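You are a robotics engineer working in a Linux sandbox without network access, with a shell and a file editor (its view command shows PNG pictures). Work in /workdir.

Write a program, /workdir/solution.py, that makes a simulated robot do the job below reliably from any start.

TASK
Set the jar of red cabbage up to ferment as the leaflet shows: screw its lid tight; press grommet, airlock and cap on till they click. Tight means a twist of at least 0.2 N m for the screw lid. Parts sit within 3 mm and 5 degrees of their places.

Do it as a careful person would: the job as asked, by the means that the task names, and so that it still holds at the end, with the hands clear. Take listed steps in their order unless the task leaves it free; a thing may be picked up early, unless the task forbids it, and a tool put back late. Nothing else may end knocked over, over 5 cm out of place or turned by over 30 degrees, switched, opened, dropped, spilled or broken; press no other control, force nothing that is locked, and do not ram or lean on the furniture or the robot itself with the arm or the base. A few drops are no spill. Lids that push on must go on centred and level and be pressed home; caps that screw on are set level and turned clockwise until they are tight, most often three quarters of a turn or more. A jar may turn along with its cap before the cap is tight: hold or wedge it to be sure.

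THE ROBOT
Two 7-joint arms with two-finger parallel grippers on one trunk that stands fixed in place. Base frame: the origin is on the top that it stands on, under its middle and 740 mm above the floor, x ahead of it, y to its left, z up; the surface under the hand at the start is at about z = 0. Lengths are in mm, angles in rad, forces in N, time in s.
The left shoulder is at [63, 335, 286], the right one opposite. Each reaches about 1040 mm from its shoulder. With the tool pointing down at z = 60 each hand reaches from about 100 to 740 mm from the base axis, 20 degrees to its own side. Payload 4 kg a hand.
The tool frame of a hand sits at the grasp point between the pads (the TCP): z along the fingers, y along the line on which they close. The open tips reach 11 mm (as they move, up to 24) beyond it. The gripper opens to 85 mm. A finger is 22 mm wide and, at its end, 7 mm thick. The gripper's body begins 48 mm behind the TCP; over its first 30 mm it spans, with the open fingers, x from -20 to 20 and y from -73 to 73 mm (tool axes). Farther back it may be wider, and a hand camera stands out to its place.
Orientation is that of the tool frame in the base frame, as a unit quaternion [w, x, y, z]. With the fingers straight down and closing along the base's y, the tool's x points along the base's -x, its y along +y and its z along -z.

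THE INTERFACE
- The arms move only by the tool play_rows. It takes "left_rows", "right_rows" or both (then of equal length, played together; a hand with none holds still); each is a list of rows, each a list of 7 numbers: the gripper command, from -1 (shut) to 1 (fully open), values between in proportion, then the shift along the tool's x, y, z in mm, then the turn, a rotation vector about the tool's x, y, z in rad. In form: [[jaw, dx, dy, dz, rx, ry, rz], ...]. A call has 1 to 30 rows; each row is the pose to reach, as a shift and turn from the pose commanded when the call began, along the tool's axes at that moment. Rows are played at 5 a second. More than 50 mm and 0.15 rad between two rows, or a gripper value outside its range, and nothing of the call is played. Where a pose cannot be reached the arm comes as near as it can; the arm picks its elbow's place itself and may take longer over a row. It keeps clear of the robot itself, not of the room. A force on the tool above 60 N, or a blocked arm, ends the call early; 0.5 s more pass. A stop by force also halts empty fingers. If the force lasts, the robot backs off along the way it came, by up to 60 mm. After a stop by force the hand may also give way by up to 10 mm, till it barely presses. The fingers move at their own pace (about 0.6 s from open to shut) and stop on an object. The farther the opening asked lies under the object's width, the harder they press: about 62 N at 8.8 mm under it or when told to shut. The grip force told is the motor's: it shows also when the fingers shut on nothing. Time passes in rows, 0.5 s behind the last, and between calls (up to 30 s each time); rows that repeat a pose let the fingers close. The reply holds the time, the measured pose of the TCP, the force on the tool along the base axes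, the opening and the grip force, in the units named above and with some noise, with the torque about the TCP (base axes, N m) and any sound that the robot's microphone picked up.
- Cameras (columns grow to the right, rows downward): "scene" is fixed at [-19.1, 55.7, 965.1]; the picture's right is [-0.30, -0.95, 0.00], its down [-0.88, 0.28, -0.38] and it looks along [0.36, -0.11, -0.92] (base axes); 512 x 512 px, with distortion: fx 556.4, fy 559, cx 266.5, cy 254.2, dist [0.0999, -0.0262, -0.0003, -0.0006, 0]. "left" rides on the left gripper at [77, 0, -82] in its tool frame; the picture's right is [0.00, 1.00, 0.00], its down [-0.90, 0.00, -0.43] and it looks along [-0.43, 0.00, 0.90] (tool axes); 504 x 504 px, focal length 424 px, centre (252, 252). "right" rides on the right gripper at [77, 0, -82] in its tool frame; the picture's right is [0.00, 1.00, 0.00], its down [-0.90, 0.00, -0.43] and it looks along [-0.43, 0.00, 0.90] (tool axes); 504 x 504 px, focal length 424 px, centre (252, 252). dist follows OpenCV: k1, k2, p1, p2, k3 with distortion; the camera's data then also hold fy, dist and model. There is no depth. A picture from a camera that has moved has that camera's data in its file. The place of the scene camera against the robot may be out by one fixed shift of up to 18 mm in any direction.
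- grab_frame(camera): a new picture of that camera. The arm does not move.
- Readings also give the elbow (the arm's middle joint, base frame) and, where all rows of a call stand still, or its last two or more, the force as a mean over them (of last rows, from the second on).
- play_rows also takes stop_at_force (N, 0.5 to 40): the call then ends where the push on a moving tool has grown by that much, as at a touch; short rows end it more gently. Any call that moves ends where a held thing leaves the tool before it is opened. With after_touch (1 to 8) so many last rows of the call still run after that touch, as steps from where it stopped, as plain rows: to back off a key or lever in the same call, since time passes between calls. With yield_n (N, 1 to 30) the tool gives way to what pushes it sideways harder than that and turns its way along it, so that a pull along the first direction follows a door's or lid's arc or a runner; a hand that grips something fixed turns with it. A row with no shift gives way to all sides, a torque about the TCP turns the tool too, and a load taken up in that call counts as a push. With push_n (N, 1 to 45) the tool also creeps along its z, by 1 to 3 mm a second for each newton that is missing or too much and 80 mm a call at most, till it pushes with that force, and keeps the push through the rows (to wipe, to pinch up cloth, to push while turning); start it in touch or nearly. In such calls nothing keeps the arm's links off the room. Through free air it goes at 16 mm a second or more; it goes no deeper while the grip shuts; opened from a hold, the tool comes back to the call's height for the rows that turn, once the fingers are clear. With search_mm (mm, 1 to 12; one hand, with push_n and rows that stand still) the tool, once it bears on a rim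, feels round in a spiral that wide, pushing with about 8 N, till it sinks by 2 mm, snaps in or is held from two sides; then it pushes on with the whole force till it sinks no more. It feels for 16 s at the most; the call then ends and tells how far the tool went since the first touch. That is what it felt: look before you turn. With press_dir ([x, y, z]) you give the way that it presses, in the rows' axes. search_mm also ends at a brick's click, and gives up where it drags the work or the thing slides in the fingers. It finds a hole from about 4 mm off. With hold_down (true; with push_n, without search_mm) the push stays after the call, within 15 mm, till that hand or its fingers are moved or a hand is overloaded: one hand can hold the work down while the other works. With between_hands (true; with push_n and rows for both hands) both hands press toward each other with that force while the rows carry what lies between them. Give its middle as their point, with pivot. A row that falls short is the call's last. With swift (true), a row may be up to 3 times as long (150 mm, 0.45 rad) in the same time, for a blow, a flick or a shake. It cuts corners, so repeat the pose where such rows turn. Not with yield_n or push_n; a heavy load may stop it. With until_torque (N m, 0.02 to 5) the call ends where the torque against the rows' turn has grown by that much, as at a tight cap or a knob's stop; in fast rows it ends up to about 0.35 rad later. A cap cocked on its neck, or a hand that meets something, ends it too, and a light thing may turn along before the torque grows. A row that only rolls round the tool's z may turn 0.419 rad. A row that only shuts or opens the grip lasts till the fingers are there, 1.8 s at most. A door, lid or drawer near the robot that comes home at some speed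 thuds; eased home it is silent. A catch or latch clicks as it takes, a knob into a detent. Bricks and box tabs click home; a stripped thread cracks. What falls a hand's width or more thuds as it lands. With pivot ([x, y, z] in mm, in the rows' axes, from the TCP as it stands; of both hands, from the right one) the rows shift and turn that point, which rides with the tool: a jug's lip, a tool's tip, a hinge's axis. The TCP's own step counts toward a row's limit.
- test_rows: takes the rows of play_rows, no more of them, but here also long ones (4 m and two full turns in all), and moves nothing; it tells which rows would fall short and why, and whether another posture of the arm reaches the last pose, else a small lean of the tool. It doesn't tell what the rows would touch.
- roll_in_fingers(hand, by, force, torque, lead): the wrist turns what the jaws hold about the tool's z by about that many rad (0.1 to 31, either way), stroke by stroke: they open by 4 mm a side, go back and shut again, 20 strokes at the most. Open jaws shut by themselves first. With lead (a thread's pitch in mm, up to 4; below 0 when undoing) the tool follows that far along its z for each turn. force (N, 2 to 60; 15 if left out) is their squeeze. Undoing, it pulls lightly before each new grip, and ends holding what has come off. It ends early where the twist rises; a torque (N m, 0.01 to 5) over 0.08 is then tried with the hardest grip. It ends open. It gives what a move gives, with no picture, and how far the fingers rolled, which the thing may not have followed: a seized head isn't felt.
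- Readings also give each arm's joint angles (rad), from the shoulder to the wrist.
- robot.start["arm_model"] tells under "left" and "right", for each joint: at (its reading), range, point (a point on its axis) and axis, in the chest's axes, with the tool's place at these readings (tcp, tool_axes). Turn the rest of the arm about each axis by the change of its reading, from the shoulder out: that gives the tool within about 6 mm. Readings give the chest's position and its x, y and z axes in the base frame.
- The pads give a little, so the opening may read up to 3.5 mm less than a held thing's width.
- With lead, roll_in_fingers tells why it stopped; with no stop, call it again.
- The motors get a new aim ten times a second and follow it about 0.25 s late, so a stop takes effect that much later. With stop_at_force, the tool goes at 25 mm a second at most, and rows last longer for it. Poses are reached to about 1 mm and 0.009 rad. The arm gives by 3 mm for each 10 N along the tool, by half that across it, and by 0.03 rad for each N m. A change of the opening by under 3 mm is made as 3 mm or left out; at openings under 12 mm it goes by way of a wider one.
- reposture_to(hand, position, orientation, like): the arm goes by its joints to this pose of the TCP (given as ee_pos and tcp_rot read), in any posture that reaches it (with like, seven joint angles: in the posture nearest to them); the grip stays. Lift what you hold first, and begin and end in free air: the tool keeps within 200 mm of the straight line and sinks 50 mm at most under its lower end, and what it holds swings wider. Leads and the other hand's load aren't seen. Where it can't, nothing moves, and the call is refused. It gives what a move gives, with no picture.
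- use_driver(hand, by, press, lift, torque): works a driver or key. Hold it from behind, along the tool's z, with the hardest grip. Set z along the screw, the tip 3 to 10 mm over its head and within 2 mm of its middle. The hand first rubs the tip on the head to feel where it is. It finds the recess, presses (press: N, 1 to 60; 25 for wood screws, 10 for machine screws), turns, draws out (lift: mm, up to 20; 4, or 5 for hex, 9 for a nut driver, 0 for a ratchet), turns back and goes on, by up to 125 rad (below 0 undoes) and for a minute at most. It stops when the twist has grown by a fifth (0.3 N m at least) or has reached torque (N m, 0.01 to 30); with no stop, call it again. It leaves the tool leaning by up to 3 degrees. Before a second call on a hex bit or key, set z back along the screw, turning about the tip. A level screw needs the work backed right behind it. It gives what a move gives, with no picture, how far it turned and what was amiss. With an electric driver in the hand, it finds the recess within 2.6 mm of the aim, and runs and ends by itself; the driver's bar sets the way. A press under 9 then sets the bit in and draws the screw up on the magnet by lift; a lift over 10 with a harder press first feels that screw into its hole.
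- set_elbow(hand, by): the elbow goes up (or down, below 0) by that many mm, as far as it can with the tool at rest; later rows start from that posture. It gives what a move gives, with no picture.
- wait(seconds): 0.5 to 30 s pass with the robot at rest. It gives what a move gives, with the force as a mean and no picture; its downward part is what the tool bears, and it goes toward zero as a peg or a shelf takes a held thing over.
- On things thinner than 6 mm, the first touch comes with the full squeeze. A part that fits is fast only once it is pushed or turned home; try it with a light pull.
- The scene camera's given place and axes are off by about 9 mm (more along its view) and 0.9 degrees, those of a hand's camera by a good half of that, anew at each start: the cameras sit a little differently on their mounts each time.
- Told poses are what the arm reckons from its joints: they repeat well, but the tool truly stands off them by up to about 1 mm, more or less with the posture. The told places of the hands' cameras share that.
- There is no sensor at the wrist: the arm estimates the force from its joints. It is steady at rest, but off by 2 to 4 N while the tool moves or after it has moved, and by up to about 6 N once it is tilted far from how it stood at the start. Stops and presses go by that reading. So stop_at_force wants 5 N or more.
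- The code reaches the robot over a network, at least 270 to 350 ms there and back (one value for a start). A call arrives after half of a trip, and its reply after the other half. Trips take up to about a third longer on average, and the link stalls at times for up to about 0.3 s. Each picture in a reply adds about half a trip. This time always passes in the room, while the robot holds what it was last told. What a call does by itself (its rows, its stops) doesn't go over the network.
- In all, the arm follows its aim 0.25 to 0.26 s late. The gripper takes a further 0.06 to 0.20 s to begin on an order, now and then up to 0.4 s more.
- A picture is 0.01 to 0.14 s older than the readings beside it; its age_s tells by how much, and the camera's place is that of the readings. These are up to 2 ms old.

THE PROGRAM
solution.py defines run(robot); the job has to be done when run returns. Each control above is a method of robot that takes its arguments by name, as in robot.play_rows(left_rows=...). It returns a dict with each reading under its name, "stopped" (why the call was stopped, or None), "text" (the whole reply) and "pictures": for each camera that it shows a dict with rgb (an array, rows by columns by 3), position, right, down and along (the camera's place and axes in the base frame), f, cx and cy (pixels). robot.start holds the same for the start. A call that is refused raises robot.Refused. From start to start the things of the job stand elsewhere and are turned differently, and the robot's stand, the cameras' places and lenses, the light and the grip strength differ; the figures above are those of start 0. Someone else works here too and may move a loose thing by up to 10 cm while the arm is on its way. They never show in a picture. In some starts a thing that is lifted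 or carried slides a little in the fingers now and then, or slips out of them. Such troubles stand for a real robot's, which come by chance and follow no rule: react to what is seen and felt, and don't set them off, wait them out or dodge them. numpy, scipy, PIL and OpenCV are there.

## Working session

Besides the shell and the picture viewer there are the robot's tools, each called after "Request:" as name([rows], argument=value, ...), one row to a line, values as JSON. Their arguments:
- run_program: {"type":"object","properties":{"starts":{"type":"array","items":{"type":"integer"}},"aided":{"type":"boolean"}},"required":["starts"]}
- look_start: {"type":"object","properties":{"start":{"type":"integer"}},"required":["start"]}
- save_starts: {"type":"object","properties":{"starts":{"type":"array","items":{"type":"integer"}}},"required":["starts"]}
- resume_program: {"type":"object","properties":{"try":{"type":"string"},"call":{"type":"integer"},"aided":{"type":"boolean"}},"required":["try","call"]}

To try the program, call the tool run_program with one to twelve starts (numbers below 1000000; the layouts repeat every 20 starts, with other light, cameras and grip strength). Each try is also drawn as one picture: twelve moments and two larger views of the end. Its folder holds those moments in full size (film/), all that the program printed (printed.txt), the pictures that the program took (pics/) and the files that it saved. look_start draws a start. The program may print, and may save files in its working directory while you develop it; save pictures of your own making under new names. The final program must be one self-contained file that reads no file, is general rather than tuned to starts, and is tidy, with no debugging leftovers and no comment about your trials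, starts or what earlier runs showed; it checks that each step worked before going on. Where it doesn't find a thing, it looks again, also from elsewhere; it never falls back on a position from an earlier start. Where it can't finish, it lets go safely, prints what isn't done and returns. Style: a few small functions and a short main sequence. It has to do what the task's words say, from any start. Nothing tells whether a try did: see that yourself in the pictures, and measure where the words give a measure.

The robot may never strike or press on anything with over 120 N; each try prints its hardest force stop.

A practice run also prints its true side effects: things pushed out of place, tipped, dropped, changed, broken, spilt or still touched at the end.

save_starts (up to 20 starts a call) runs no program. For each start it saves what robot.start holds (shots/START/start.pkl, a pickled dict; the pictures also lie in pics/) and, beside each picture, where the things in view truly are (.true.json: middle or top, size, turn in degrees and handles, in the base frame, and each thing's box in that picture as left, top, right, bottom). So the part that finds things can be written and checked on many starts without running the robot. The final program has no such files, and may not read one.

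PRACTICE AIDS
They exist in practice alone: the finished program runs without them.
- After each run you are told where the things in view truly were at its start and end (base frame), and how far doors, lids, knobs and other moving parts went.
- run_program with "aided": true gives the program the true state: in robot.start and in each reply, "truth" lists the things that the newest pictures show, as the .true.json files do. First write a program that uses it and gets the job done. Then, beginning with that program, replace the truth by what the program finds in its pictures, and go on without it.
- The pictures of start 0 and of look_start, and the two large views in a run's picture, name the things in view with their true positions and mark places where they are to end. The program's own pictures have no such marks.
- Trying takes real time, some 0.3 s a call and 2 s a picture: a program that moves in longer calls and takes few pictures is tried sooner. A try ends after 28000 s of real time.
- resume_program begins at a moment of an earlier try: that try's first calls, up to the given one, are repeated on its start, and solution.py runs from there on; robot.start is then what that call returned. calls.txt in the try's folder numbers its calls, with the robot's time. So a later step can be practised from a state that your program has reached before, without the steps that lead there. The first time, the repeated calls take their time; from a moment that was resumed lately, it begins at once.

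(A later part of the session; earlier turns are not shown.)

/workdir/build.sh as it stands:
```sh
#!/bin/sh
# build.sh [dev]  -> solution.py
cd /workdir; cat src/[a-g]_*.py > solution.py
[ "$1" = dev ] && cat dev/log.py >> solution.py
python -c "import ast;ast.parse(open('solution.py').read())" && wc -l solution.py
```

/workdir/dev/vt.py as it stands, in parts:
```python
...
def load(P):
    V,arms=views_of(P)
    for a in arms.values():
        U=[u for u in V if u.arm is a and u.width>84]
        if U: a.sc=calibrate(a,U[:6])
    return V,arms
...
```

```bash
cd /workdir && cat > tmp/tr.py <<'E'
import sys,glob,pickle,numpy as np
np.set_printoptions(suppress=True,precision=2,linewidth=200)
for d in sys.argv[1:]:
    P=pickle.load(open('/workdir/runs/'+d+'/pics.pkl','rb'))
    print(d)
    for p in P[-4:]:
        t=p['truth']; t=t.get('things',t) if isinstance(t,dict) else t
        T={x['name']:x for x in t if 'centre' in x}
        print(' n',p['n'],*['%s %s t%s |'%(k[-5:],T[k]['centre'],T[k]['tilt']) for k in ('jar of red cabbage','screw lid','grommet','airlock cup','airlock cap') if k in T])
E
python tmp/tr.py 057_start106 065_start106 059_start126 066_start126 060_start143 061_start143 062_start143 064_start106 039_start8 043_start7
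```

```text
057_start106
 n 311 bbage [285.0, -27.0, 70.0] t0 | w lid [285.0, -27.0, 142.0] t0 | ommet [285.0, -27.0, 166.0] t0 | k cup [285.0, -27.0, 190.0] t0 | k cap [247.0, -66.0, 310.0] t0 |
 n 313 bbage [285.0, -27.0, 70.0] t0 | w lid [285.0, -27.0, 142.0] t0 | ommet [285.0, -27.0, 166.0] t0 | k cup [285.0, -27.0, 190.0] t0 | k cap [285.0, -27.0, 247.0] t0 |
 n 322 bbage [285.0, -27.0, 70.0] t0 | w lid [285.0, -27.0, 142.0] t0 | ommet [285.0, -27.0, 166.0] t0 | k cup [285.0, -27.0, 190.0] t0 | k cap [285.0, -27.0, 223.0] t0 |
 n 333 bbage [285.0, -27.0, 70.0] t0 | w lid [285.0, -27.0, 142.0] t0 | ommet [286.0, -26.0, 166.0] t0 | k cup [286.0, -26.0, 190.0] t0 | k cap [286.0, -26.0, 222.0] t0 |
065_start106
 n 26 bbage [285.0, -27.0, 70.0] t0 | w lid [285.0, -27.0, 142.0] t0 | ommet [286.0, -26.0, 166.0] t0 | k cup [286.0, -26.0, 190.0] t0 | k cap [286.0, -26.0, 222.0] t0 |
 n 28 bbage [285.0, -27.0, 70.0] t0 | w lid [285.0, -27.0, 142.0] t0 | ommet [286.0, -26.0, 166.0] t0 | k cup [286.0, -26.0, 190.0] t0 | k cap [286.0, -26.0, 222.0] t0 |
 n 32 bbage [285.0, -27.0, 70.0] t0 | w lid [285.0, -27.0, 142.0] t0 | ommet [286.0, -26.0, 166.0] t0 | k cup [286.0, -26.0, 190.0] t0 | k cap [286.0, -26.0, 222.0] t0 |
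 n 52 bbage [285.0, -27.0, 70.0] t0 | w lid [285.0, -27.0, 142.0] t0 | ommet [286.0, -27.0, 166.0] t0 | k cup [286.0, -27.0, 190.0] t0 | k cap [286.0, -27.0, 222.0] t0 |
059_start126
 n 311 bbage [285.0, -28.0, 70.0] t0 | w lid [285.0, -28.0, 142.0] t0 | ommet [285.0, -28.0, 166.0] t0 | k cup [285.0, -28.0, 190.0] t0 | k cap [247.0, -66.0, 310.0] t0 |
 n 313 bbage [285.0, -28.0, 70.0] t0 | w lid [285.0, -28.0, 142.0] t0 | ommet [285.0, -28.0, 166.0] t0 | k cup [285.0, -28.0, 190.0] t0 | k cap [286.0, -28.0, 248.0] t0 |
 n 321 bbage [285.0, -28.0, 70.0] t0 | w lid [285.0, -28.0, 142.0] t0 | ommet [285.0, -28.0, 166.0] t0 | k cup [285.0, -28.0, 190.0] t0 | k cap [286.0, -28.0, 226.0] t8 |
 n 334 bbage [285.0, -28.0, 70.0] t0 | w lid [285.0, -28.0, 142.0] t0 | ommet [285.0, -28.0, 166.0] t0 | k cup [285.0, -28.0, 190.0] t0 | k cap [285.0, -28.0, 222.0] t0 |
066_start126
 n 26 bbage [285.0, -28.0, 70.0] t0 | w lid [285.0, -28.0, 142.0] t0 | ommet [285.0, -28.0, 166.0] t0 | k cup [285.0, -28.0, 190.0] t0 | k cap [285.0, -28.0, 222.0] t0 |
 n 28 bbage [285.0, -28.0, 70.0] t0 | w lid [285.0, -28.0, 142.0] t0 | ommet [285.0, -28.0, 166.0] t0 | k cup [285.0, -28.0, 190.0] t0 | k cap [285.0, -28.0, 222.0] t0 |
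 n 32 bbage [285.0, -28.0, 70.0] t0 | w lid [285.0, -28.0, 142.0] t0 | ommet [285.0, -28.0, 166.0] t0 | k cup [285.0, -28.0, 190.0] t0 | k cap [285.0, -28.0, 222.0] t0 |
 n 53 bbage [285.0, -28.0, 70.0] t0 | w lid [285.0, -28.0, 142.0] t0 | ommet [285.0, -28.0, 166.0] t0 | k cup [285.0, -28.0, 190.0] t0 | k cap [285.0, -28.0, 222.0] t0 |
060_start143
 n 308 bbage [301.0, 65.0, 70.0] t0 | w lid [301.0, 65.0, 142.0] t0 | ommet [301.0, 65.0, 166.0] t0 | k cup [301.0, 65.0, 190.0] t0 | k cap [353.0, 51.0, 310.0] t0 |
 n 310 bbage [301.0, 65.0, 70.0] t0 | w lid [301.0, 65.0, 142.0] t0 | ommet [301.0, 65.0, 166.0] t0 | k cup [301.0, 65.0, 190.0] t0 | k cap [300.0, 64.0, 247.0] t0 |
 n 318 bbage [301.0, 65.0, 70.0] t0 | w lid [301.0, 65.0, 142.0] t0 | ommet [301.0, 65.0, 166.0] t0 | k cup [301.0, 65.0, 190.0] t0 | k cap [301.0, 64.0, 223.0] t0 |
 n 332 bbage [301.0, 65.0, 70.0] t0 | w lid [301.0, 65.0, 142.0] t0 | ommet [301.0, 65.0, 168.0] t0 | k cup [301.0, 65.0, 191.0] t0 | k cap [301.0, 65.0, 223.0] t0 |
061_start143
 n 28 bbage [301.0, 65.0, 70.0] t0 | w lid [301.0, 65.0, 142.0] t0 | ommet [301.0, 65.0, 168.0] t0 | k cup [301.0, 65.0, 191.0] t0 | k cap [301.0, 65.0, 223.0] t0 |
 n 30 bbage [301.0, 65.0, 70.0] t0 | w lid [301.0, 65.0, 142.0] t0 | ommet [301.0, 65.0, 168.0] t0 | k cup [301.0, 65.0, 191.0] t0 | k cap [301.0, 65.0, 223.0] t0 |
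 n 33 bbage [301.0, 65.0, 70.0] t0 | w lid [301.0, 65.0, 142.0] t0 | ommet [301.0, 65.0, 168.0] t0 | k cup [301.0, 65.0, 191.0] t0 | k cap [301.0, 65.0, 223.0] t0 |
 n 57 bbage [299.0, 62.0, 70.0] t0 | w lid [299.0, 62.0, 142.0] t0 | ommet [299.0, 62.0, 166.0] t0 | k cup [299.0, 62.0, 190.0] t0 | k cap [299.0, 62.0, 222.0] t0 |
062_start143
 n 26 bbage [301.0, 65.0, 70.0] t0 | w lid [301.0, 65.0, 142.0] t0 | ommet [301.0, 65.0, 166.0] t0 | k cup [301.0, 65.0, 190.0] t0 | k cap [301.0, 64.0, 223.0] t0 |
 n 28 bbage [301.0, 65.0, 70.0] t0 | w lid [301.0, 65.0, 142.0] t0 | ommet [301.0, 65.0, 166.0] t0 | k cup [301.0, 65.0, 190.0] t0 | k cap [301.0, 64.0, 223.0] t0 |
 n 31 bbage [301.0, 65.0, 70.0] t0 | w lid [301.0, 65.0, 142.0] t0 | ommet [301.0, 65.0, 166.0] t0 | k cup [301.0, 65.0, 190.0] t0 | k cap [301.0, 64.0, 223.0] t0 |
 n 46 bbage [301.0, 65.0, 70.0] t0 | w lid [301.0, 65.0, 142.0] t0 | ommet [301.0, 65.0, 166.0] t0 | k cup [301.0, 65.0, 190.0] t0 | k cap [301.0, 65.0, 222.0] t0 |
064_start106
 n 26 bbage [285.0, -27.0, 70.0] t0 | w lid [285.0, -27.0, 142.0] t0 | ommet [285.0, -27.0, 166.0] t0 | k cup [285.0, -27.0, 190.0] t0 | k cap [285.0, -27.0, 223.0] t0 |
 n 28 bbage [285.0, -27.0, 70.0] t0 | w lid [285.0, -27.0, 142.0] t0 | ommet [285.0, -27.0, 166.0] t0 | k cup [285.0, -27.0, 190.0] t0 | k cap [285.0, -27.0, 223.0] t0 |
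 n 32 bbage [285.0, -27.0, 70.0] t0 | w lid [285.0, -27.0, 142.0] t0 | ommet [285.0, -27.0, 166.0] t0 | k cup [285.0, -27.0, 190.0] t0 | k cap [285.0, -27.0, 223.0] t0 |
 n 44 bbage [285.0, -27.0, 70.0] t0 | w lid [285.0, -27.0, 142.0] t0 | ommet [285.0, -27.0, 166.0] t0 | k cup [285.0, -27.0, 190.0] t0 | k cap [285.0, -27.0, 222.0] t0 |
039_start8
 n 319 bbage [322.0, -74.0, 70.0] t0 | w lid [322.0, -74.0, 142.0] t0 | ommet [322.0, -74.0, 166.0] t0 | k cup [322.0, -74.0, 190.0] t0 | k cap [322.0, -129.0, 311.0] t0 |
 n 321 bbage [322.0, -74.0, 70.0] t0 | w lid [322.0, -74.0, 142.0] t0 | ommet [322.0, -74.0, 166.0] t0 | k cup [322.0, -74.0, 190.0] t0 | k cap [322.0, -74.0, 249.0] t0 |
 n 329 bbage [322.0, -74.0, 70.0] t0 | w lid [322.0, -74.0, 142.0] t0 | ommet [322.0, -74.0, 166.0] t0 | k cup [322.0, -74.0, 190.0] t0 | k cap [322.0, -74.0, 223.0] t0 |
 n 343 bbage [322.0, -74.0, 70.0] t0 | w lid [322.0, -74.0, 142.0] t0 | ommet [322.0, -74.0, 166.0] t0 | k cup [322.0, -74.0, 190.0] t0 | k cap [322.0, -74.0, 222.0] t0 |
043_start7
 n 342 bbage [333.0, -30.0, 70.0] t0 | w lid [333.0, -30.0, 142.0] t0 | ommet [333.0, -30.0, 166.0] t0 | k cup [333.0, -30.0, 190.0] t0 | k cap [333.0, -84.0, 311.0] t0 |
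 n 344 bbage [333.0, -30.0, 70.0] t0 | w lid [333.0, -30.0, 142.0] t0 | ommet [333.0, -30.0, 166.0] t0 | k cup [333.0, -30.0, 190.0] t0 | k cap [334.0, -29.0, 249.0] t0 |
 n 352 bbage [333.0, -30.0, 70.0] t0 | w lid [333.0, -30.0, 142.0] t0 | ommet [333.0, -30.0, 166.0] t0 | k cup [333.0, -30.0, 190.0] t0 | k cap [333.0, -29.0, 223.0] t0 |
 n 365 bbage [333.0, -30.0, 70.0] t0 | w lid [333.0, -30.0, 142.0] t0 | ommet [333.0, -30.0, 166.0] t0 | k cup [333.0, -30.0, 190.0] t0 | k cap [333.0, -30.0, 222.0] t0 |
```

```bash
cd /workdir && ./build.sh dev && python -c "import solution" && tail -3 solution.py
```

```text
1469 solution.py
    init = Scene.__init__
    def i(self, robot): init(self, robot); self.upset = {p for p in PARTS if p.name.split()[-1] in names}; self.bounds = (-480, 500)
    Scene.__init__ = i
```

Request:
run_program(starts=[144,145,146,147,148,150,151,152,153,154,155,156], aided=true)

```text
start 144: the program ran to its end; ended at 989 s after 375 calls; force stops 0; side effects: none; picture: runs/067_start144/film.png
truly, at the start (base frame, mm): jar of red cabbage middle [297.0, -6.0, 70.0], turned -87.0 degrees; press grid middle [333.0, -161.0, 16.0], turned -104.0 degrees; stoneware weight middle [422.0, -168.0, 13.0], turned 27.0 degrees; sealing ring middle [227.0, 146.0, 19.0], turned -76.0 degrees; float middle [167.0, 5.0, 17.0], turned 109.0 degrees; screw lid middle [125.0, -120.0, 22.0], turned 72.0 degrees; grommet middle [340.0, 147.0, 36.0], turned -76.0 degrees; airlock cup middle [183.0, 288.0, 18.0], turned 88.0 degrees; airlock cap middle [331.0, 289.0, 8.0], turned 153.0 degrees; leaflet middle [518.0, 123.0, 133.0], turned -90.0 degrees; leaflet middle [721.0, 180.0, 133.0], turned 90.0 degrees; drying rest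 middle [271.0, 157.0, 17.0], turned -76.0 degrees; orange t-shirt middle [757.0, -219.0, 36.0], its own corners (two of the hem, then the upper outer ends) [[836.0, -215.0, 5.0], [764.0, -223.0, 5.0], [708.0, -121.0, 5.0], [812.0, -296.0, 5.0]], the middle of its top edge [673.0, -196.0, 9.0], 20% lying open; enamel basin middle [760.0, -210.0, 40.0], turned 90.0 degrees
truly, at the end (base frame, mm): jar of red cabbage middle [298.0, -6.0, 70.0], turned -87.0 degrees; stoneware weight middle [297.0, -5.0, 122.0], turned 25.0 degrees; float middle [298.0, -5.0, 205.0], turned 108.0 degrees; screw lid middle [298.0, -6.0, 142.0], turned -108.0 degrees; grommet middle [298.0, -6.0, 166.0], turned -75.0 degrees; airlock cup middle [298.0, -6.0, 190.0], turned 134.0 degrees; airlock cap middle [298.0, -6.0, 222.0], turned 155.0 degrees; knurled nut middle [255.0, -490.0, 205.0], turned -90.0 degrees; copper hopper middle [255.0, -490.0, 144.0], turned -90.0 degrees; coffee mill middle [255.0, -490.0, 103.0], turned -90.0 degrees; grounds drawer middle [237.0, -490.0, 44.0], turned -90.0 degrees; scrap tray middle [240.0, -655.0, 14.0], turned -90.0 degrees
weight: the weight is not where it was

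start 145: the program ran to its end; ended at 928 s after 337 calls; force stops 0; side effects: none; picture: runs/067_start145/film.png
truly, at the start (base frame, mm): jar of red cabbage middle [269.0, -46.0, 70.0], turned -83.0 degrees; press grid middle [280.0, -270.0, 16.0], turned 141.0 degrees; stoneware weight middle [95.0, -106.0, 13.0], turned -92.0 degrees; sealing ring middle [141.0, 109.0, 19.0], turned -93.0 degrees; float middle [119.0, 5.0, 17.0], turned 100.0 degrees; screw lid middle [430.0, -237.0, 22.0], turned 81.0 degrees; grommet middle [250.0, 77.0, 36.0], turned -93.0 degrees; airlock cup middle [335.0, 265.0, 18.0], turned 159.0 degrees; airlock cap middle [148.0, 207.0, 8.0], turned -48.0 degrees; leaflet middle [523.0, 61.0, 133.0], turned -91.0 degrees; drying rest middle [186.0, 107.0, 17.0], turned -93.0 degrees; leaflet middle [721.0, 130.0, 133.0], turned 90.0 degrees
truly, at the end (base frame, mm): jar of red cabbage middle [270.0, -46.0, 70.0], turned -83.0 degrees; stoneware weight middle [268.0, -44.0, 122.0], turned -92.0 degrees; float middle [270.0, -46.0, 204.0], turned 98.0 degrees; screw lid middle [270.0, -46.0, 142.0], turned -107.0 degrees; grommet middle [270.0, -46.0, 166.0], turned -90.0 degrees; airlock cup middle [270.0, -46.0, 190.0], turned 149.0 degrees; airlock cap middle [270.0, -46.0, 222.0], turned -48.0 degrees; copper hopper middle [255.0, -540.0, 144.0], turned -90.0 degrees; coffee mill middle [255.0, -540.0, 103.0], turned -90.0 degrees; grounds drawer middle [237.0, -540.0, 44.0], turned -90.0 degrees; scrap tray middle [240.0, -705.0, 14.0], turned -90.0 degrees

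start 146: the program ran to its end; ended at 1039 s after 378 calls; force stops 0; side effects: none; picture: runs/067_start146/film.png
truly, at the start (base frame, mm): jar of red cabbage middle [284.0, -27.0, 70.0], turned -68.0 degrees; press grid middle [90.0, -75.0, 16.0], turned -113.0 degrees; stoneware weight middle [473.0, -132.0, 13.0], turned -168.0 degrees; sealing ring middle [222.0, 115.0, 19.0], turned -85.0 degrees; float middle [132.0, 222.0, 17.0], turned 87.0 degrees; screw lid middle [211.0, -250.0, 22.0], turned 170.0 degrees; grommet middle [334.0, 97.0, 36.0], turned -85.0 degrees; airlock cup middle [319.0, 245.0, 18.0], turned -50.0 degrees; airlock cap middle [290.0, 326.0, 8.0], turned -120.0 degrees; leaflet middle [529.0, 130.0, 133.0], turned -90.0 degrees; drying rest middle [267.0, 118.0, 17.0], turned -85.0 degrees
truly, at the end (base frame, mm): jar of red cabbage middle [285.0, -28.0, 70.0], turned -69.0 degrees; float middle [286.0, -28.0, 204.0], turned 86.0 degrees; screw lid middle [285.0, -28.0, 142.0], turned -18.0 degrees; grommet middle [285.0, -28.0, 166.0], turned -91.0 degrees; airlock cup middle [285.0, -28.0, 190.0], turned -165.0 degrees; airlock cap middle [285.0, -28.0, 222.0], turned -120.0 degrees; knurled nut middle [255.0, -490.0, 205.0], turned -90.0 degrees; copper hopper middle [255.0, -490.0, 144.0], turned -90.0 degrees; coffee mill middle [255.0, -490.0, 103.0], turned -90.0 degrees; grounds drawer middle [237.0, -490.0, 44.0], turned -90.0 degrees; scrap tray middle [240.0, -655.0, 14.0], turned -90.0 degrees
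airlock cup: it slipped out of the fingers

start 147: the program ran to its end; ended at 920 s after 342 calls; force stops 0; side effects: none; picture: runs/067_start147/film.png
truly, at the start (base frame, mm): jar of red cabbage middle [332.0, -30.0, 70.0], turned -96.0 degrees; press grid middle [327.0, -224.0, 16.0], turned 162.0 degrees; stoneware weight middle [454.0, -225.0, 13.0], turned 5.0 degrees; sealing ring middle [191.0, 99.0, 19.0], turned -89.0 degrees; float middle [351.0, 204.0, 17.0], turned -148.0 degrees; screw lid middle [161.0, -118.0, 22.0], turned -126.0 degrees; grommet middle [302.0, 75.0, 36.0], turned -89.0 degrees; airlock cup middle [174.0, 239.0, 18.0], turned 97.0 degrees; airlock cap middle [273.0, 218.0, 8.0], turned 98.0 degrees; leaflet middle [529.0, 80.0, 133.0], turned -90.0 degrees; drying rest middle [236.0, 100.0, 17.0], turned -89.0 degrees; leaflet middle [721.0, 130.0, 133.0], turned 90.0 degrees; knurled nut middle [255.0, -540.0, 205.0], turned -90.0 degrees; new burr middle [220.0, -410.0, 41.0], turned -90.0 degrees
truly, at the end (base frame, mm): jar of red cabbage middle [333.0, -30.0, 70.0], turned -95.0 degrees; stoneware weight middle [333.0, -29.0, 122.0], turned 6.0 degrees; screw lid middle [333.0, -30.0, 142.0], turned 47.0 degrees; grommet middle [333.0, -30.0, 166.0], turned -93.0 degrees; airlock cup middle [333.0, -30.0, 190.0], turned 125.0 degrees; airlock cap middle [333.0, -30.0, 222.0], turned 98.0 degrees; copper hopper middle [255.0, -540.0, 144.0], turned -90.0 degrees; coffee mill middle [255.0, -540.0, 103.0], turned -90.0 degrees; grounds drawer middle [237.0, -540.0, 44.0], turned -90.0 degrees; scrap tray middle [240.0, -705.0, 14.0], turned -90.0 degrees

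start 148: the program ran to its end; ended at 878 s after 340 calls; force stops 0; side effects: none; picture: runs/067_start148/film.png
truly, at the start (base frame, mm): jar of red cabbage middle [321.0, -73.0, 70.0], turned -92.0 degrees; press grid middle [373.0, -202.0, 16.0], turned -74.0 degrees; stoneware weight middle [384.0, -309.0, 13.0], turned 98.0 degrees; sealing ring middle [262.0, 86.0, 19.0], turned -89.0 degrees; float middle [308.0, 173.0, 17.0], turned -101.0 degrees; screw lid middle [218.0, -301.0, 22.0], turned -82.0 degrees; grommet middle [372.0, 61.0, 36.0], turned -89.0 degrees; airlock cup middle [171.0, 66.0, 18.0], turned 84.0 degrees; airlock cap middle [255.0, 205.0, 8.0], turned 87.0 degrees; leaflet middle [529.0, 30.0, 133.0], turned -90.0 degrees; drying rest middle [307.0, 87.0, 17.0], turned -89.0 degrees; leaflet middle [721.0, 80.0, 133.0], turned 90.0 degrees
truly, at the end (base frame, mm): jar of red cabbage middle [322.0, -73.0, 70.0], turned -92.0 degrees; stoneware weight middle [321.0, -73.0, 122.0], turned 99.0 degrees; float middle [321.0, -74.0, 205.0], turned -103.0 degrees; screw lid middle [322.0, -73.0, 142.0], turned 98.0 degrees; grommet middle [322.0, -73.0, 166.0], turned -90.0 degrees; airlock cup middle [322.0, -73.0, 190.0], turned 151.0 degrees; airlock cap middle [322.0, -73.0, 222.0], turned 87.0 degrees; copper hopper middle [255.0, -590.0, 144.0], turned -90.0 degrees; coffee mill middle [255.0, -590.0, 103.0], turned -90.0 degrees; grounds drawer middle [237.0, -590.0, 44.0], turned -90.0 degrees; scrap tray middle [240.0, -755.0, 14.0], turned -90.0 degrees; new burr middle [220.0, -460.0, 41.0], turned -90.0 degrees

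start 150: the program ran to its end; ended at 876 s after 335 calls; force stops 0; side effects: none; picture: runs/067_start150/film.png
truly, at the start (base frame, mm): jar of red cabbage middle [277.0, -51.0, 70.0], turned -114.0 degrees; press grid middle [379.0, -315.0, 16.0], turned -102.0 degrees; stoneware weight middle [441.0, -176.0, 13.0], turned 177.0 degrees; sealing ring middle [253.0, 97.0, 19.0], turned -92.0 degrees; float middle [54.0, 133.0, 17.0], turned -127.0 degrees; screw lid middle [255.0, -264.0, 22.0], turned -129.0 degrees; grommet middle [362.0, 66.0, 36.0], turned -92.0 degrees; airlock cup middle [102.0, 121.0, 18.0], turned 23.0 degrees; airlock cap middle [295.0, 275.0, 8.0], turned 13.0 degrees; leaflet middle [529.0, 80.0, 133.0], turned -90.0 degrees; drying rest middle [298.0, 95.0, 17.0], turned -92.0 degrees; knurled nut middle [255.0, -540.0, 205.0], turned -90.0 degrees; new burr middle [220.0, -410.0, 41.0], turned -90.0 degrees; copper hopper middle [255.0, -540.0, 144.0], turned -90.0 degrees; orange t-shirt middle [757.0, -269.0, 36.0], its own corners (two of the hem, then the upper outer ends) [[836.0, -265.0, 5.0], [764.0, -273.0, 5.0], [708.0, -171.0, 5.0], [812.0, -346.0, 5.0]], the middle of its top edge [673.0, -246.0, 9.0], 20% lying open
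truly, at the end (base frame, mm): jar of red cabbage middle [278.0, -51.0, 70.0], turned -114.0 degrees; stoneware weight middle [279.0, -53.0, 122.0], turned 178.0 degrees; float middle [278.0, -52.0, 204.0], turned -127.0 degrees; screw lid middle [278.0, -51.0, 142.0], turned 44.0 degrees; grommet middle [278.0, -51.0, 166.0], turned -90.0 degrees; airlock cup middle [278.0, -51.0, 190.0], turned 150.0 degrees; airlock cap middle [278.0, -51.0, 222.0], turned 13.0 degrees; copper hopper middle [255.0, -540.0, 144.0], turned -90.0 degrees; coffee mill middle [255.0, -540.0, 103.0], turned -90.0 degrees; grounds drawer middle [237.0, -540.0, 44.0], turned -90.0 degrees; scrap tray middle [240.0, -705.0, 14.0], turned -90.0 degrees

start 151: the program ran to its end; ended at 1048 s after 372 calls; force stops 0; side effects: none; picture: runs/067_start151/film.png
truly, at the start (base frame, mm): jar of red cabbage middle [326.0, -54.0, 70.0], turned -81.0 degrees; press grid middle [462.0, -209.0, 16.0], turned -41.0 degrees; stoneware weight middle [320.0, -312.0, 13.0], turned -94.0 degrees; sealing ring middle [229.0, 86.0, 19.0], turned -94.0 degrees; float middle [174.0, -2.0, 17.0], turned 116.0 degrees; screw lid middle [308.0, -203.0, 22.0], turned -34.0 degrees; grommet middle [337.0, 52.0, 36.0], turned -94.0 degrees; airlock cup middle [278.0, 252.0, 18.0], turned 2.0 degrees; airlock cap middle [154.0, 222.0, 8.0], turned 166.0 degrees; leaflet middle [520.0, 78.0, 133.0], turned -89.0 degrees; drying rest middle [274.0, 83.0, 17.0], turned -94.0 degrees; orange t-shirt middle [757.0, -269.0, 36.0], its own corners (two of the hem, then the upper outer ends) [[836.0, -264.0, 5.0], [764.0, -272.0, 5.0], [708.0, -171.0, 5.0], [812.0, -346.0, 5.0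]], the middle of its top edge [673.0, -246.0, 9.0], 20% lying open; leaflet middle [721.0, 130.0, 133.0], turned 90.0 degrees; enamel basin middle [760.0, -260.0, 40.0], turned 90.0 degrees; new burr middle [220.0, -410.0, 41.0], turned -90.0 degrees; coffee mill middle [255.0, -540.0, 103.0], turned -90.0 degrees
truly, at the end (base frame, mm): jar of red cabbage middle [327.0, -55.0, 70.0], turned -81.0 degrees; float middle [327.0, -55.0, 204.0], turned 114.0 degrees; screw lid middle [327.0, -55.0, 142.0], turned 140.0 degrees; grommet middle [327.0, -55.0, 166.0], turned -92.0 degrees; airlock cup middle [327.0, -55.0, 190.0], turned 151.0 degrees; airlock cap middle [327.0, -55.0, 222.0], turned 165.0 degrees; knurled nut middle [255.0, -540.0, 205.0], turned -90.0 degrees; copper hopper middle [255.0, -540.0, 144.0], turned -90.0 degrees; coffee mill middle [255.0, -540.0, 103.0], turned -90.0 degrees; grounds drawer middle [237.0, -540.0, 44.0], turned -90.0 degrees; scrap tray middle [240.0, -705.0, 14.0], turned -90.0 degrees
weight: the weight is not where it was

start 152: the program ran to its end; ended at 767 s after 222 calls; force stops 0; side effects: none; picture: runs/067_start152/film.png
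truly, at the start (base frame, mm): jar of red cabbage middle [332.0, -77.0, 70.0], turned -84.0 degrees; press grid middle [114.0, -13.0, 16.0], turned 24.0 degrees; stoneware weight middle [308.0, -264.0, 13.0], turned -128.0 degrees; sealing ring middle [260.0, 50.0, 19.0], turned -90.0 degrees; float middle [153.0, 191.0, 17.0], turned -82.0 degrees; screw lid middle [193.0, -205.0, 22.0], turned 80.0 degrees; grommet middle [370.0, 23.0, 36.0], turned -90.0 degrees; airlock cup middle [165.0, 123.0, 18.0], turned 10.0 degrees; airlock cap middle [272.0, 148.0, 8.0], turned -20.0 degrees; leaflet middle [521.0, 42.0, 133.0], turned -92.0 degrees; drying rest middle [305.0, 50.0, 17.0], turned -90.0 degrees; leaflet middle [721.0, 80.0, 133.0], turned 90.0 degrees
truly, at the end (base frame, mm): jar of red cabbage middle [332.0, -77.0, 70.0], turned -84.0 degrees; press grid middle [332.0, -77.0, 121.0], turned 25.0 degrees; stoneware weight middle [332.0, -76.0, 122.0], turned -128.0 degrees; sealing ring middle [-14.0, -628.0, 3.0], turned 49.0 degrees; float middle [153.0, 191.0, 17.0], turned -82.0 degrees; screw lid middle [193.0, -205.0, 22.0], turned 80.0 degrees; grommet middle [370.0, 23.0, 36.0], turned -90.0 degrees; airlock cup middle [165.0, 123.0, 18.0], turned 10.0 degrees; airlock cap middle [272.0, 148.0, 8.0], turned -20.0 degrees; copper hopper middle [255.0, -590.0, 144.0], turned -90.0 degrees; coffee mill middle [255.0, -590.0, 103.0], turned -90.0 degrees; grounds drawer middle [237.0, -590.0, 44.0], turned -90.0 degrees; scrap tray middle [240.0, -755.0, 14.0], turned -90.0 degrees; new burr middle [220.0, -460.0, 41.0], turned -90.0 degrees
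sealing ring: it does not sit right
sealing ring: not found: sealing ring
Not done: sealing ring, screw lid, grommet, airlock cup, float, airlock cap

start 153: the program ran to its end; ended at 881 s after 338 calls; force stops 0; side effects: none; picture: runs/067_start153/film.png
truly, at the start (base frame, mm): jar of red cabbage middle [278.0, -98.0, 70.0], turned -90.0 degrees; press grid middle [291.0, -206.0, 16.0], turned -93.0 degrees; stoneware weight middle [127.0, -58.0, 13.0], turned 61.0 degrees; sealing ring middle [238.0, 49.0, 19.0], turned -88.0 degrees; float middle [216.0, 220.0, 17.0], turned -10.0 degrees; screw lid middle [329.0, -359.0, 22.0], turned -29.0 degrees; grommet middle [349.0, 26.0, 36.0], turned -88.0 degrees; airlock cup middle [369.0, 127.0, 18.0], turned 158.0 degrees; airlock cap middle [280.0, 273.0, 8.0], turned 170.0 degrees; leaflet middle [508.0, 38.0, 133.0], turned -88.0 degrees; drying rest middle [283.0, 51.0, 17.0], turned -88.0 degrees
truly, at the end (base frame, mm): jar of red cabbage middle [279.0, -99.0, 70.0], turned -90.0 degrees; stoneware weight middle [279.0, -100.0, 122.0], turned 61.0 degrees; float middle [280.0, -99.0, 204.0], turned -11.0 degrees; screw lid middle [279.0, -99.0, 142.0], turned 143.0 degrees; grommet middle [279.0, -99.0, 166.0], turned -90.0 degrees; airlock cup middle [279.0, -99.0, 190.0], turned 121.0 degrees; airlock cap middle [279.0, -99.0, 222.0], turned 170.0 degrees; copper hopper middle [255.0, -590.0, 144.0], turned -90.0 degrees; coffee mill middle [255.0, -590.0, 103.0], turned -90.0 degrees; grounds drawer middle [237.0, -590.0, 44.0], turned -90.0 degrees; scrap tray middle [240.0, -755.0, 14.0], turned -90.0 degrees; new burr middle [220.0, -460.0, 41.0], turned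 -90.0 degrees

start 154: the program ran to its end; ended at 1025 s after 373 calls; force stops 0; side effects: none; picture: runs/067_start154/film.png
truly, at the start (base frame, mm): jar of red cabbage middle [340.0, -56.0, 70.0], turned -75.0 degrees; press grid middle [96.0, -217.0, 16.0], turned 29.0 degrees; stoneware weight middle [428.0, -205.0, 13.0], turned -98.0 degrees; sealing ring middle [222.0, 86.0, 19.0], turned -91.0 degrees; float middle [204.0, 287.0, 17.0], turned 165.0 degrees; screw lid middle [117.0, -102.0, 22.0], turned 103.0 degrees; grommet middle [331.0, 57.0, 36.0], turned -91.0 degrees; airlock cup middle [379.0, 196.0, 18.0], turned 45.0 degrees; airlock cap middle [112.0, 138.0, 8.0], turned 95.0 degrees; leaflet middle [529.0, 80.0, 133.0], turned -90.0 degrees; leaflet middle [721.0, 130.0, 133.0], turned 90.0 degrees; drying rest middle [267.0, 85.0, 17.0], turned -91.0 degrees; new burr middle [220.0, -410.0, 41.0], turned -90.0 degrees; orange t-shirt middle [757.0, -269.0, 36.0], its own corners (two of the hem, then the upper outer ends) [[836.0, -265.0, 5.0], [764.0, -273.0, 5.0], [708.0, -171.0, 5.0], [812.0, -346.0, 5.0]], the middle of its top edge [673.0, -246.0, 9.0], 20% lying open; enamel basin middle [760.0, -260.0, 40.0], turned 90.0 degrees
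truly, at the end (base frame, mm): jar of red cabbage middle [341.0, -57.0, 70.0], turned -75.0 degrees; screw lid middle [341.0, -57.0, 142.0], turned -84.0 degrees; grommet middle [341.0, -57.0, 166.0], turned -90.0 degrees; airlock cup middle [341.0, -57.0, 190.0], turned 149.0 degrees; airlock cap middle [341.0, -57.0, 222.0], turned 94.0 degrees; copper hopper middle [255.0, -540.0, 144.0], turned -90.0 degrees; coffee mill middle [255.0, -540.0, 103.0], turned -90.0 degrees; grounds drawer middle [237.0, -540.0, 44.0], turned -90.0 degrees; scrap tray middle [240.0, -705.0, 14.0], turned -90.0 degrees
float: the float is not where it was

start 155: the program ran to its end; ended at 1337 s after 440 calls; force stops 0; side effects: none; picture: runs/067_start155/film.png
truly, at the start (base frame, mm): jar of red cabbage middle [318.0, -42.0, 70.0], turned -92.0 degrees; press grid middle [363.0, -284.0, 16.0], turned -21.0 degrees; stoneware weight middle [176.0, -82.0, 13.0], turned 8.0 degrees; sealing ring middle [197.0, 103.0, 19.0], turned -77.0 degrees; float middle [227.0, 341.0, 17.0], turned -159.0 degrees; screw lid middle [197.0, -258.0, 22.0], turned 76.0 degrees; grommet middle [310.0, 101.0, 36.0], turned -77.0 degrees; airlock cup middle [266.0, 305.0, 18.0], turned -82.0 degrees; airlock cap middle [314.0, 226.0, 8.0], turned -90.0 degrees; leaflet middle [529.0, 80.0, 133.0], turned -90.0 degrees; drying rest middle [241.0, 113.0, 17.0], turned -77.0 degrees
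truly, at the end (base frame, mm): jar of red cabbage middle [319.0, -43.0, 70.0], turned -92.0 degrees; screw lid middle [319.0, -43.0, 142.0], turned -111.0 degrees; grommet middle [319.0, -43.0, 166.0], turned -75.0 degrees; airlock cup middle [319.0, -43.0, 190.0], turned 19.0 degrees; airlock cap middle [319.0, -43.0, 222.0], turned -90.0 degrees; knurled nut middle [255.0, -540.0, 205.0], turned -90.0 degrees; copper hopper middle [255.0, -540.0, 144.0], turned -90.0 degrees; coffee mill middle [255.0, -540.0, 103.0], turned -90.0 degrees; grounds drawer middle [237.0, -540.0, 44.0], turned -90.0 degrees; scrap tray middle [240.0, -705.0, 14.0], turned -90.0 degrees
airlock cup: the airlock cup is not where it was
airlock cup: the airlock cup is not where it was
airlock cup: the airlock cup is not where it was

start 156: the program ran to its end; ended at 910 s after 340 calls; force stops 0; side effects: none; picture: runs/067_start156/film.png
truly, at the start (base frame, mm): jar of red cabbage middle [302.0, -60.0, 70.0], turned -74.0 degrees; press grid middle [155.0, -31.0, 16.0], turned -132.0 degrees; stoneware weight middle [330.0, -241.0, 13.0], turned -6.0 degrees; sealing ring middle [260.0, 100.0, 19.0], turned -90.0 degrees; float middle [164.0, 260.0, 17.0], turned 156.0 degrees; screw lid middle [232.0, -277.0, 22.0], turned -178.0 degrees; grommet middle [370.0, 73.0, 36.0], turned -90.0 degrees; airlock cup middle [349.0, 287.0, 18.0], turned 77.0 degrees; airlock cap middle [315.0, 193.0, 8.0], turned 69.0 degrees; leaflet middle [519.0, 57.0, 133.0], turned -88.0 degrees; drying rest middle [305.0, 100.0, 17.0], turned -90.0 degrees; leaflet middle [721.0, 130.0, 133.0], turned 90.0 degrees
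truly, at the end (base frame, mm): jar of red cabbage middle [302.0, -60.0, 70.0], turned -74.0 degrees; stoneware weight middle [303.0, -61.0, 122.0], turned -6.0 degrees; float middle [302.0, -61.0, 205.0], turned 158.0 degrees; screw lid middle [302.0, -60.0, 142.0], turned -4.0 degrees; grommet middle [302.0, -60.0, 166.0], turned -90.0 degrees; airlock cup middle [302.0, -60.0, 190.0], turned 151.0 degrees; airlock cap middle [302.0, -60.0, 222.0], turned 69.0 degrees; knurled nut middle [255.0, -540.0, 205.0], turned -90.0 degrees; copper hopper middle [255.0, -540.0, 144.0], turned -90.0 degrees; coffee mill middle [255.0, -540.0, 103.0], turned -90.0 degrees; grounds drawer middle [237.0, -540.0, 44.0], turned -90.0 degrees; scrap tray middle [240.0, -705.0, 14.0], turned -90.0 degrees
```

```bash
cd /workdir; grep -a -n ">> take.*ring" runs/067_start152/log.txt; grep -a -A75 ">> take.*ring" runs/067_start152/log.txt | cut -c1-200
```

```text
98: 76   236 >> take  sealing ring
 76   236 >> take  sealing ring
 76   236 plan right lean 0.00 open 19 handicap 0.0 tool z [  0.  -0. -10.]
 77   241    . play l [332.2 -76.8 339.9] F [-0.4 -1.1 -1.6] Tz 0.13 w 85.1 g0 q [-0. -0.]   
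 78   249    . repo l [ 60.2 639.7 379.9] F [ 1.6 -0.9  0.1] Tz 0.32 w 85.1 g0 q [ 0.2 -0. ]   
 79   256    . repo r [224.3  49.7 339.4] F [4.7 0.6 2.6] Tz 0.01 w 85.1 g0 q [-0.   0.4]   
 80   266    . play r [224.9  49.5 124.8] F [2.3 0.2 1.6] Tz -0.13 w 18.9 g0 q [-0.   0.4] stop  
 81   266 fit pic24 sealing ring 0.64 moved [-0.7  0.6  0. ] tilt 0.0 err [-0.1  0.7  0.2] true [260.0, 50.0, 19.0] tilt 0
 82   270    . play r [223.8  50.2  64.3] F [ 2.3 -2.2  2.5] Tz 0.07 w 18.9 g0 q [0.  0.4] stop  
 83   270 fit pic25 sealing ring 0.65 moved [ 0.3 -0.2  0. ] tilt 0.0 err [0.2 0.4 0.2] true [260.0, 50.0, 19.0] tilt 0
 84   272    . play r [224.2  50.7  63.2] F [ 2.3 -2.5  2.6] Tz 0.01 w 18.9 g0 q [0.  0.4]   
 85   275    . play r [224.1  50.5  34.6] F [3.2 1.1 3.7] Tz 0.04 w 18.9 g0 q [0.  0.4] stop  
 86   277    . play r [224.2  50.7  34.8] F [3.1 1.  4.6] Tz 0.08 w 5.5 g40 q [0.  0.4]   
 87   279    . play r [224.6  50.1 125.2] F [5.1 0.8 1.2] Tz -0.07 w 5.5 g40 q [-0.   0.4]   
 87   279 >> set_on  right sealing ring
 88   279 fit pic26 sealing ring 0.64/64/65 moved [-0.3 -0.1  1. ] tilt 0.7 err [-0.2  0.5  0.4] true [261.0, 50.0, 110.0] tilt 0
 89   282    . play r [223.4  50.4 235.2] F [2.1 1.3 0.9] Tz -0.23 w 5.5 g40 q [0.  0.4]   
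 90   284    . play r [ 296.6 -131.7  234.8] F [2.2 1.2 2.9] Tz -0.24 w 5.5 g40 q [0.1 0.9]   
 91   284 fit pic27 sealing ring 0.75/75/77 moved [ 0.1 -0.  -0. ] tilt 0.8 err [-0.2  1.   0.8] true [333.0, -132.0, 219.0] tilt 0
 91   284 fit pic27 jar 0.47 moved [0.4 0.4 0. ] tilt 0.0 err [0.7 0.9 0. ] true [332.0, -77.0, 70.0] tilt 0
 92   287    . play r [296.6 -75.8 172.5] F [ 1.4 -1.1  1. ] Tz -0.07 w 5.5 g40 q [0.1 0.8]   
 93   287 fit pic28 sealing ring 0.67/66/69 moved [ 0.1 -0.1  0. ] tilt 0.5 err [-0.   1.3  0.6] true [333.0, -77.0, 157.0] tilt 0
 94   289    . play r [296.8 -75.8 171.1] F [ 3.8 -0.2  2. ] Tz -0.08 w 5.5 g41 q [0.1 0.8]   
 95   291    . play r [297.  -75.3 164.3] F [2.4 0.6 2.8] Tz 0.03 w 5.5 g40 q [0.1 0.8] stop  the force on the tool changed by as 
 96   293    . play r [296.7 -75.6 164.2] F [ 3.4 -0.1  1.7] Tz 0.16 w 12.9 g0 q [0.1 0.8]   
 97   295    . play r [296.7 -75.9 158.7] F [ 3.  -0.3  3.4] Tz -0.01 w 12.9 g0 q [0.1 0.8] stop  the force on the tool changed by as 
 98   297    . play r [297.1 -75.8 158.8] F [2.7 0.7 1.4] Tz -0.04 w 12.9 g0 q [0.1 0.8]   
 99   299    . play r [296.7 -76.7 188.6] F [5.  0.5 0.3] Tz -0.08 w 12.9 g0 q [0.1 0.8]   
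 99   299 >> settle_ring  right sealing ring
 99   299 >> inspect  right sealing ring  
100   301    . play r [297.  -76.1 340.7] F [ 3.2 -0.1  0.5] Tz -0.05 w 12.9 g0 q [0.1 0.8]   
101   303    . repo r [333.  -75.9 339.8] F [ 1.6  1.  -1.5] Tz -0.04 w 12.9 g0 q [-0.   0.8]   
102   305    . play r [333.2 -76.6 203.2] F [ 3.5 -0.4  0.6] Tz 0.15 w 84.7 g0 q [-0.   0.8]   
103   305 fit pic29 sealing ring 0.49/48/49 moved [-0.4 -0.6 -9.5] tilt 0.0 err [-76.7   2.3 -70.3] true [409.0, -79.0, 202.0] tilt 1
103   305 >> survey  
104   308    . play r [332.5 -76.4 340.6] F [ 4.2 -0.1  0. ] Tz -0.13 w 84.7 g0 q [-0.1  0.8]   
105   315    . repo r [  60.  -639.4  380.2] F [ 4.4 -0.2  2. ] Tz 0.11 w 84.7 g0 q [ 0.1 -0. ]  thud, thud 
106   316    . play l [ 60.5 639.7 379.8] F [ 0.7 -0.6  0.3] Tz 0.29 w 85.1 g0 q [ 0.2 -0. ]   
107   325    . repo l [289.8 130.2 340.1] F [ 0.5 -1.4  1. ] Tz 0.22 w 85.1 g0 q [-0.8  2.6]   
109   329    . repo l [290.5 130.3 339.9] F [ 0.1 -1.  -0.7] Tz 0.27 w 85.1 g0 q [-0.8  1.6]   
111   334    . repo l [290.1 130.  340.3] F [-1.1 -0.3 -0.8] Tz 0.12 w 85.1 g0 q [-0.7  0.5]   
113   339    . repo l [290.1 130.2 339.9] F [ 0.2 -1.4  0.2] Tz 0.28 w 85.1 g0 q [-0.7 -0.5]   
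115   343    . repo l [289.6 130.  340.2] F [ 0.5 -1.   1. ] Tz 0.12 w 85.1 g0 q [-0.7 -1.6]   
117   348    . repo l [290.  130.2 339.4] F [ 0.  -1.8  0.1] Tz 0.12 w 85.1 g0 q [-0.7 -2.6]   
119   357    . repo l [ 59.9 640.1 379.7] F [ 0.  -1.7 -0.4] Tz 0.09 w 85.1 g0 q [0.2 0. ]   
120   358    . play r [  60.1 -639.3  380.1] F [ 4.3 -0.3  1.8] Tz 0.09 w 84.7 g0 q [ 0.1 -0. ]   
121   367    . repo r [ 289.4 -130.1  340.1] F [ 3.9 -0.9  2.9] Tz -0.11 w 84.7 g0 q [-0.9 -2.6]   
123   372    . repo r [ 289.5 -130.   339.6] F [ 3.7  1.7 -0.7] Tz -0.01 w 84.7 g0 q [-0.9 -1.6]   
125   376    . repo r [ 289.6 -130.2  340.1] F [ 3.9 -0.3 -0.1] Tz -0.1 w 84.7 g0 q [-0.9 -0.5]   
127   381    . repo r [ 289.7 -130.2  339.5] F [2.4 0.  1.8] Tz 0.1 w 84.7 g0 q [-0.9  0.5]   
129   386    . repo r [ 290.1 -130.1  340.1] F [ 2.3 -0.1 -0.7] Tz -0.26 w 84.7 g0 q [-0.9  1.6]   
131   390    . repo r [ 290.2 -130.   339.8] F [2.3 1.  0.9] Tz -0.14 w 84.7 g0 q [-0.9  2.6]   
132   390 search leaflet (array([524.5,  42.3, 133. ]), 0)  52 32 30 30 34 29
132   390 search sealing ring None  0 0 0
132   390 search jar (array([332.6, -75.8,  70. ]), 0)  32
132   390 search drying rest (array([305.8,  50. ,  17. ]), 0)  66 28 25 27 4 28
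132   390 search screw lid (array([ 194.1, -204.3,   22. ]), 0)  71
132   390 search grommet (array([370.5,  23.3,  36. ]), 0)  77
132   390 search airlock cup (array([165.4, 122.9,  18. ]), 90)  62 40
132   390 search float (array([153.4, 190.1,  17. ]), 0)  61
132   390 search airlock cap (array([272.3, 147.9,   7.5]), 0)  61
133   423    . repo r [332.6 -75.7 340. ] F [ 1.7 -0.4 -0.3] Tz 0.1 w 84.7 g0 q [-0.1 -1. ]   
134   426    . play r [331.9 -75.9 203.9] F [ 4.7 -0.7  1. ] Tz 0.21 w 84.7 g0 q [-0. -1.]   
135   426 fit pic42 sealing ring 0.36/35/36 moved [-1.   0.2 -9.9] tilt 0.0 err [345.6 552.4 128.3] true [-14.0, -628.0, 3.0] tilt 180
135   426 !! inspect it does not sit right
135   426 !! settle_ring it does not sit right
136   429    . play r [332.1 -75.8 264. ] F [ 3.9 -0.4  1.1] Tz -0.06 w 84.7 g0 q [-0. -1.]   
136   429 >> survey  
137   431    . play r [332.3 -76.  340. ] F [ 2.2 -1.4 -0.5] Tz -0.05 w 84.7 g0 q [-0. -1.]   
138   438    . repo r [  59.6 -640.   379.5] F [ 5.  -0.3  0.3] Tz 0.05 w 84.7 g0 q [0.5 0. ]   
139   439    . play l [ 60.  640.  379.7] F [-0.3 -1.8 -0.3] Tz 0.11 w 85.1 g0 q [0.2 0. ]   
140   448    . repo l [289.3 129.4 339.7] F [-1.  -1.5  0.1] Tz 0.25 w 85.1 g0 q [-0.9  2.6]   
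142   453    . repo l [289.6 130.  340.7] F [-0.6 -1.  -0.1] Tz 0.16 w 85.1 g0 q [-0.8  1.6]   
144   457    . repo l [290.  130.5 339.9] F [-0.1 -1.1  0. ] Tz 0.11 w 85.1 g0 q [-0.8  0.5]   
146   462    . repo l [290.  130.7 339.5] F [-0.9 -1.7 -0.6] Tz -0.07 w 85.1 g0 q [-0.8 -0.5]   
148   466    . repo l [290.3 130.  340. ] F [-0.9 -0.4 -0.4] Tz 0.03 w 85.1 g0 q [-0.7 -1.6]   
150   471    . repo l [289.9 130.4 339.5] F [-0.2 -2.2 -0.5] Tz -0.19 w 85.1 g0 q [-0.7 -2.6]   
```

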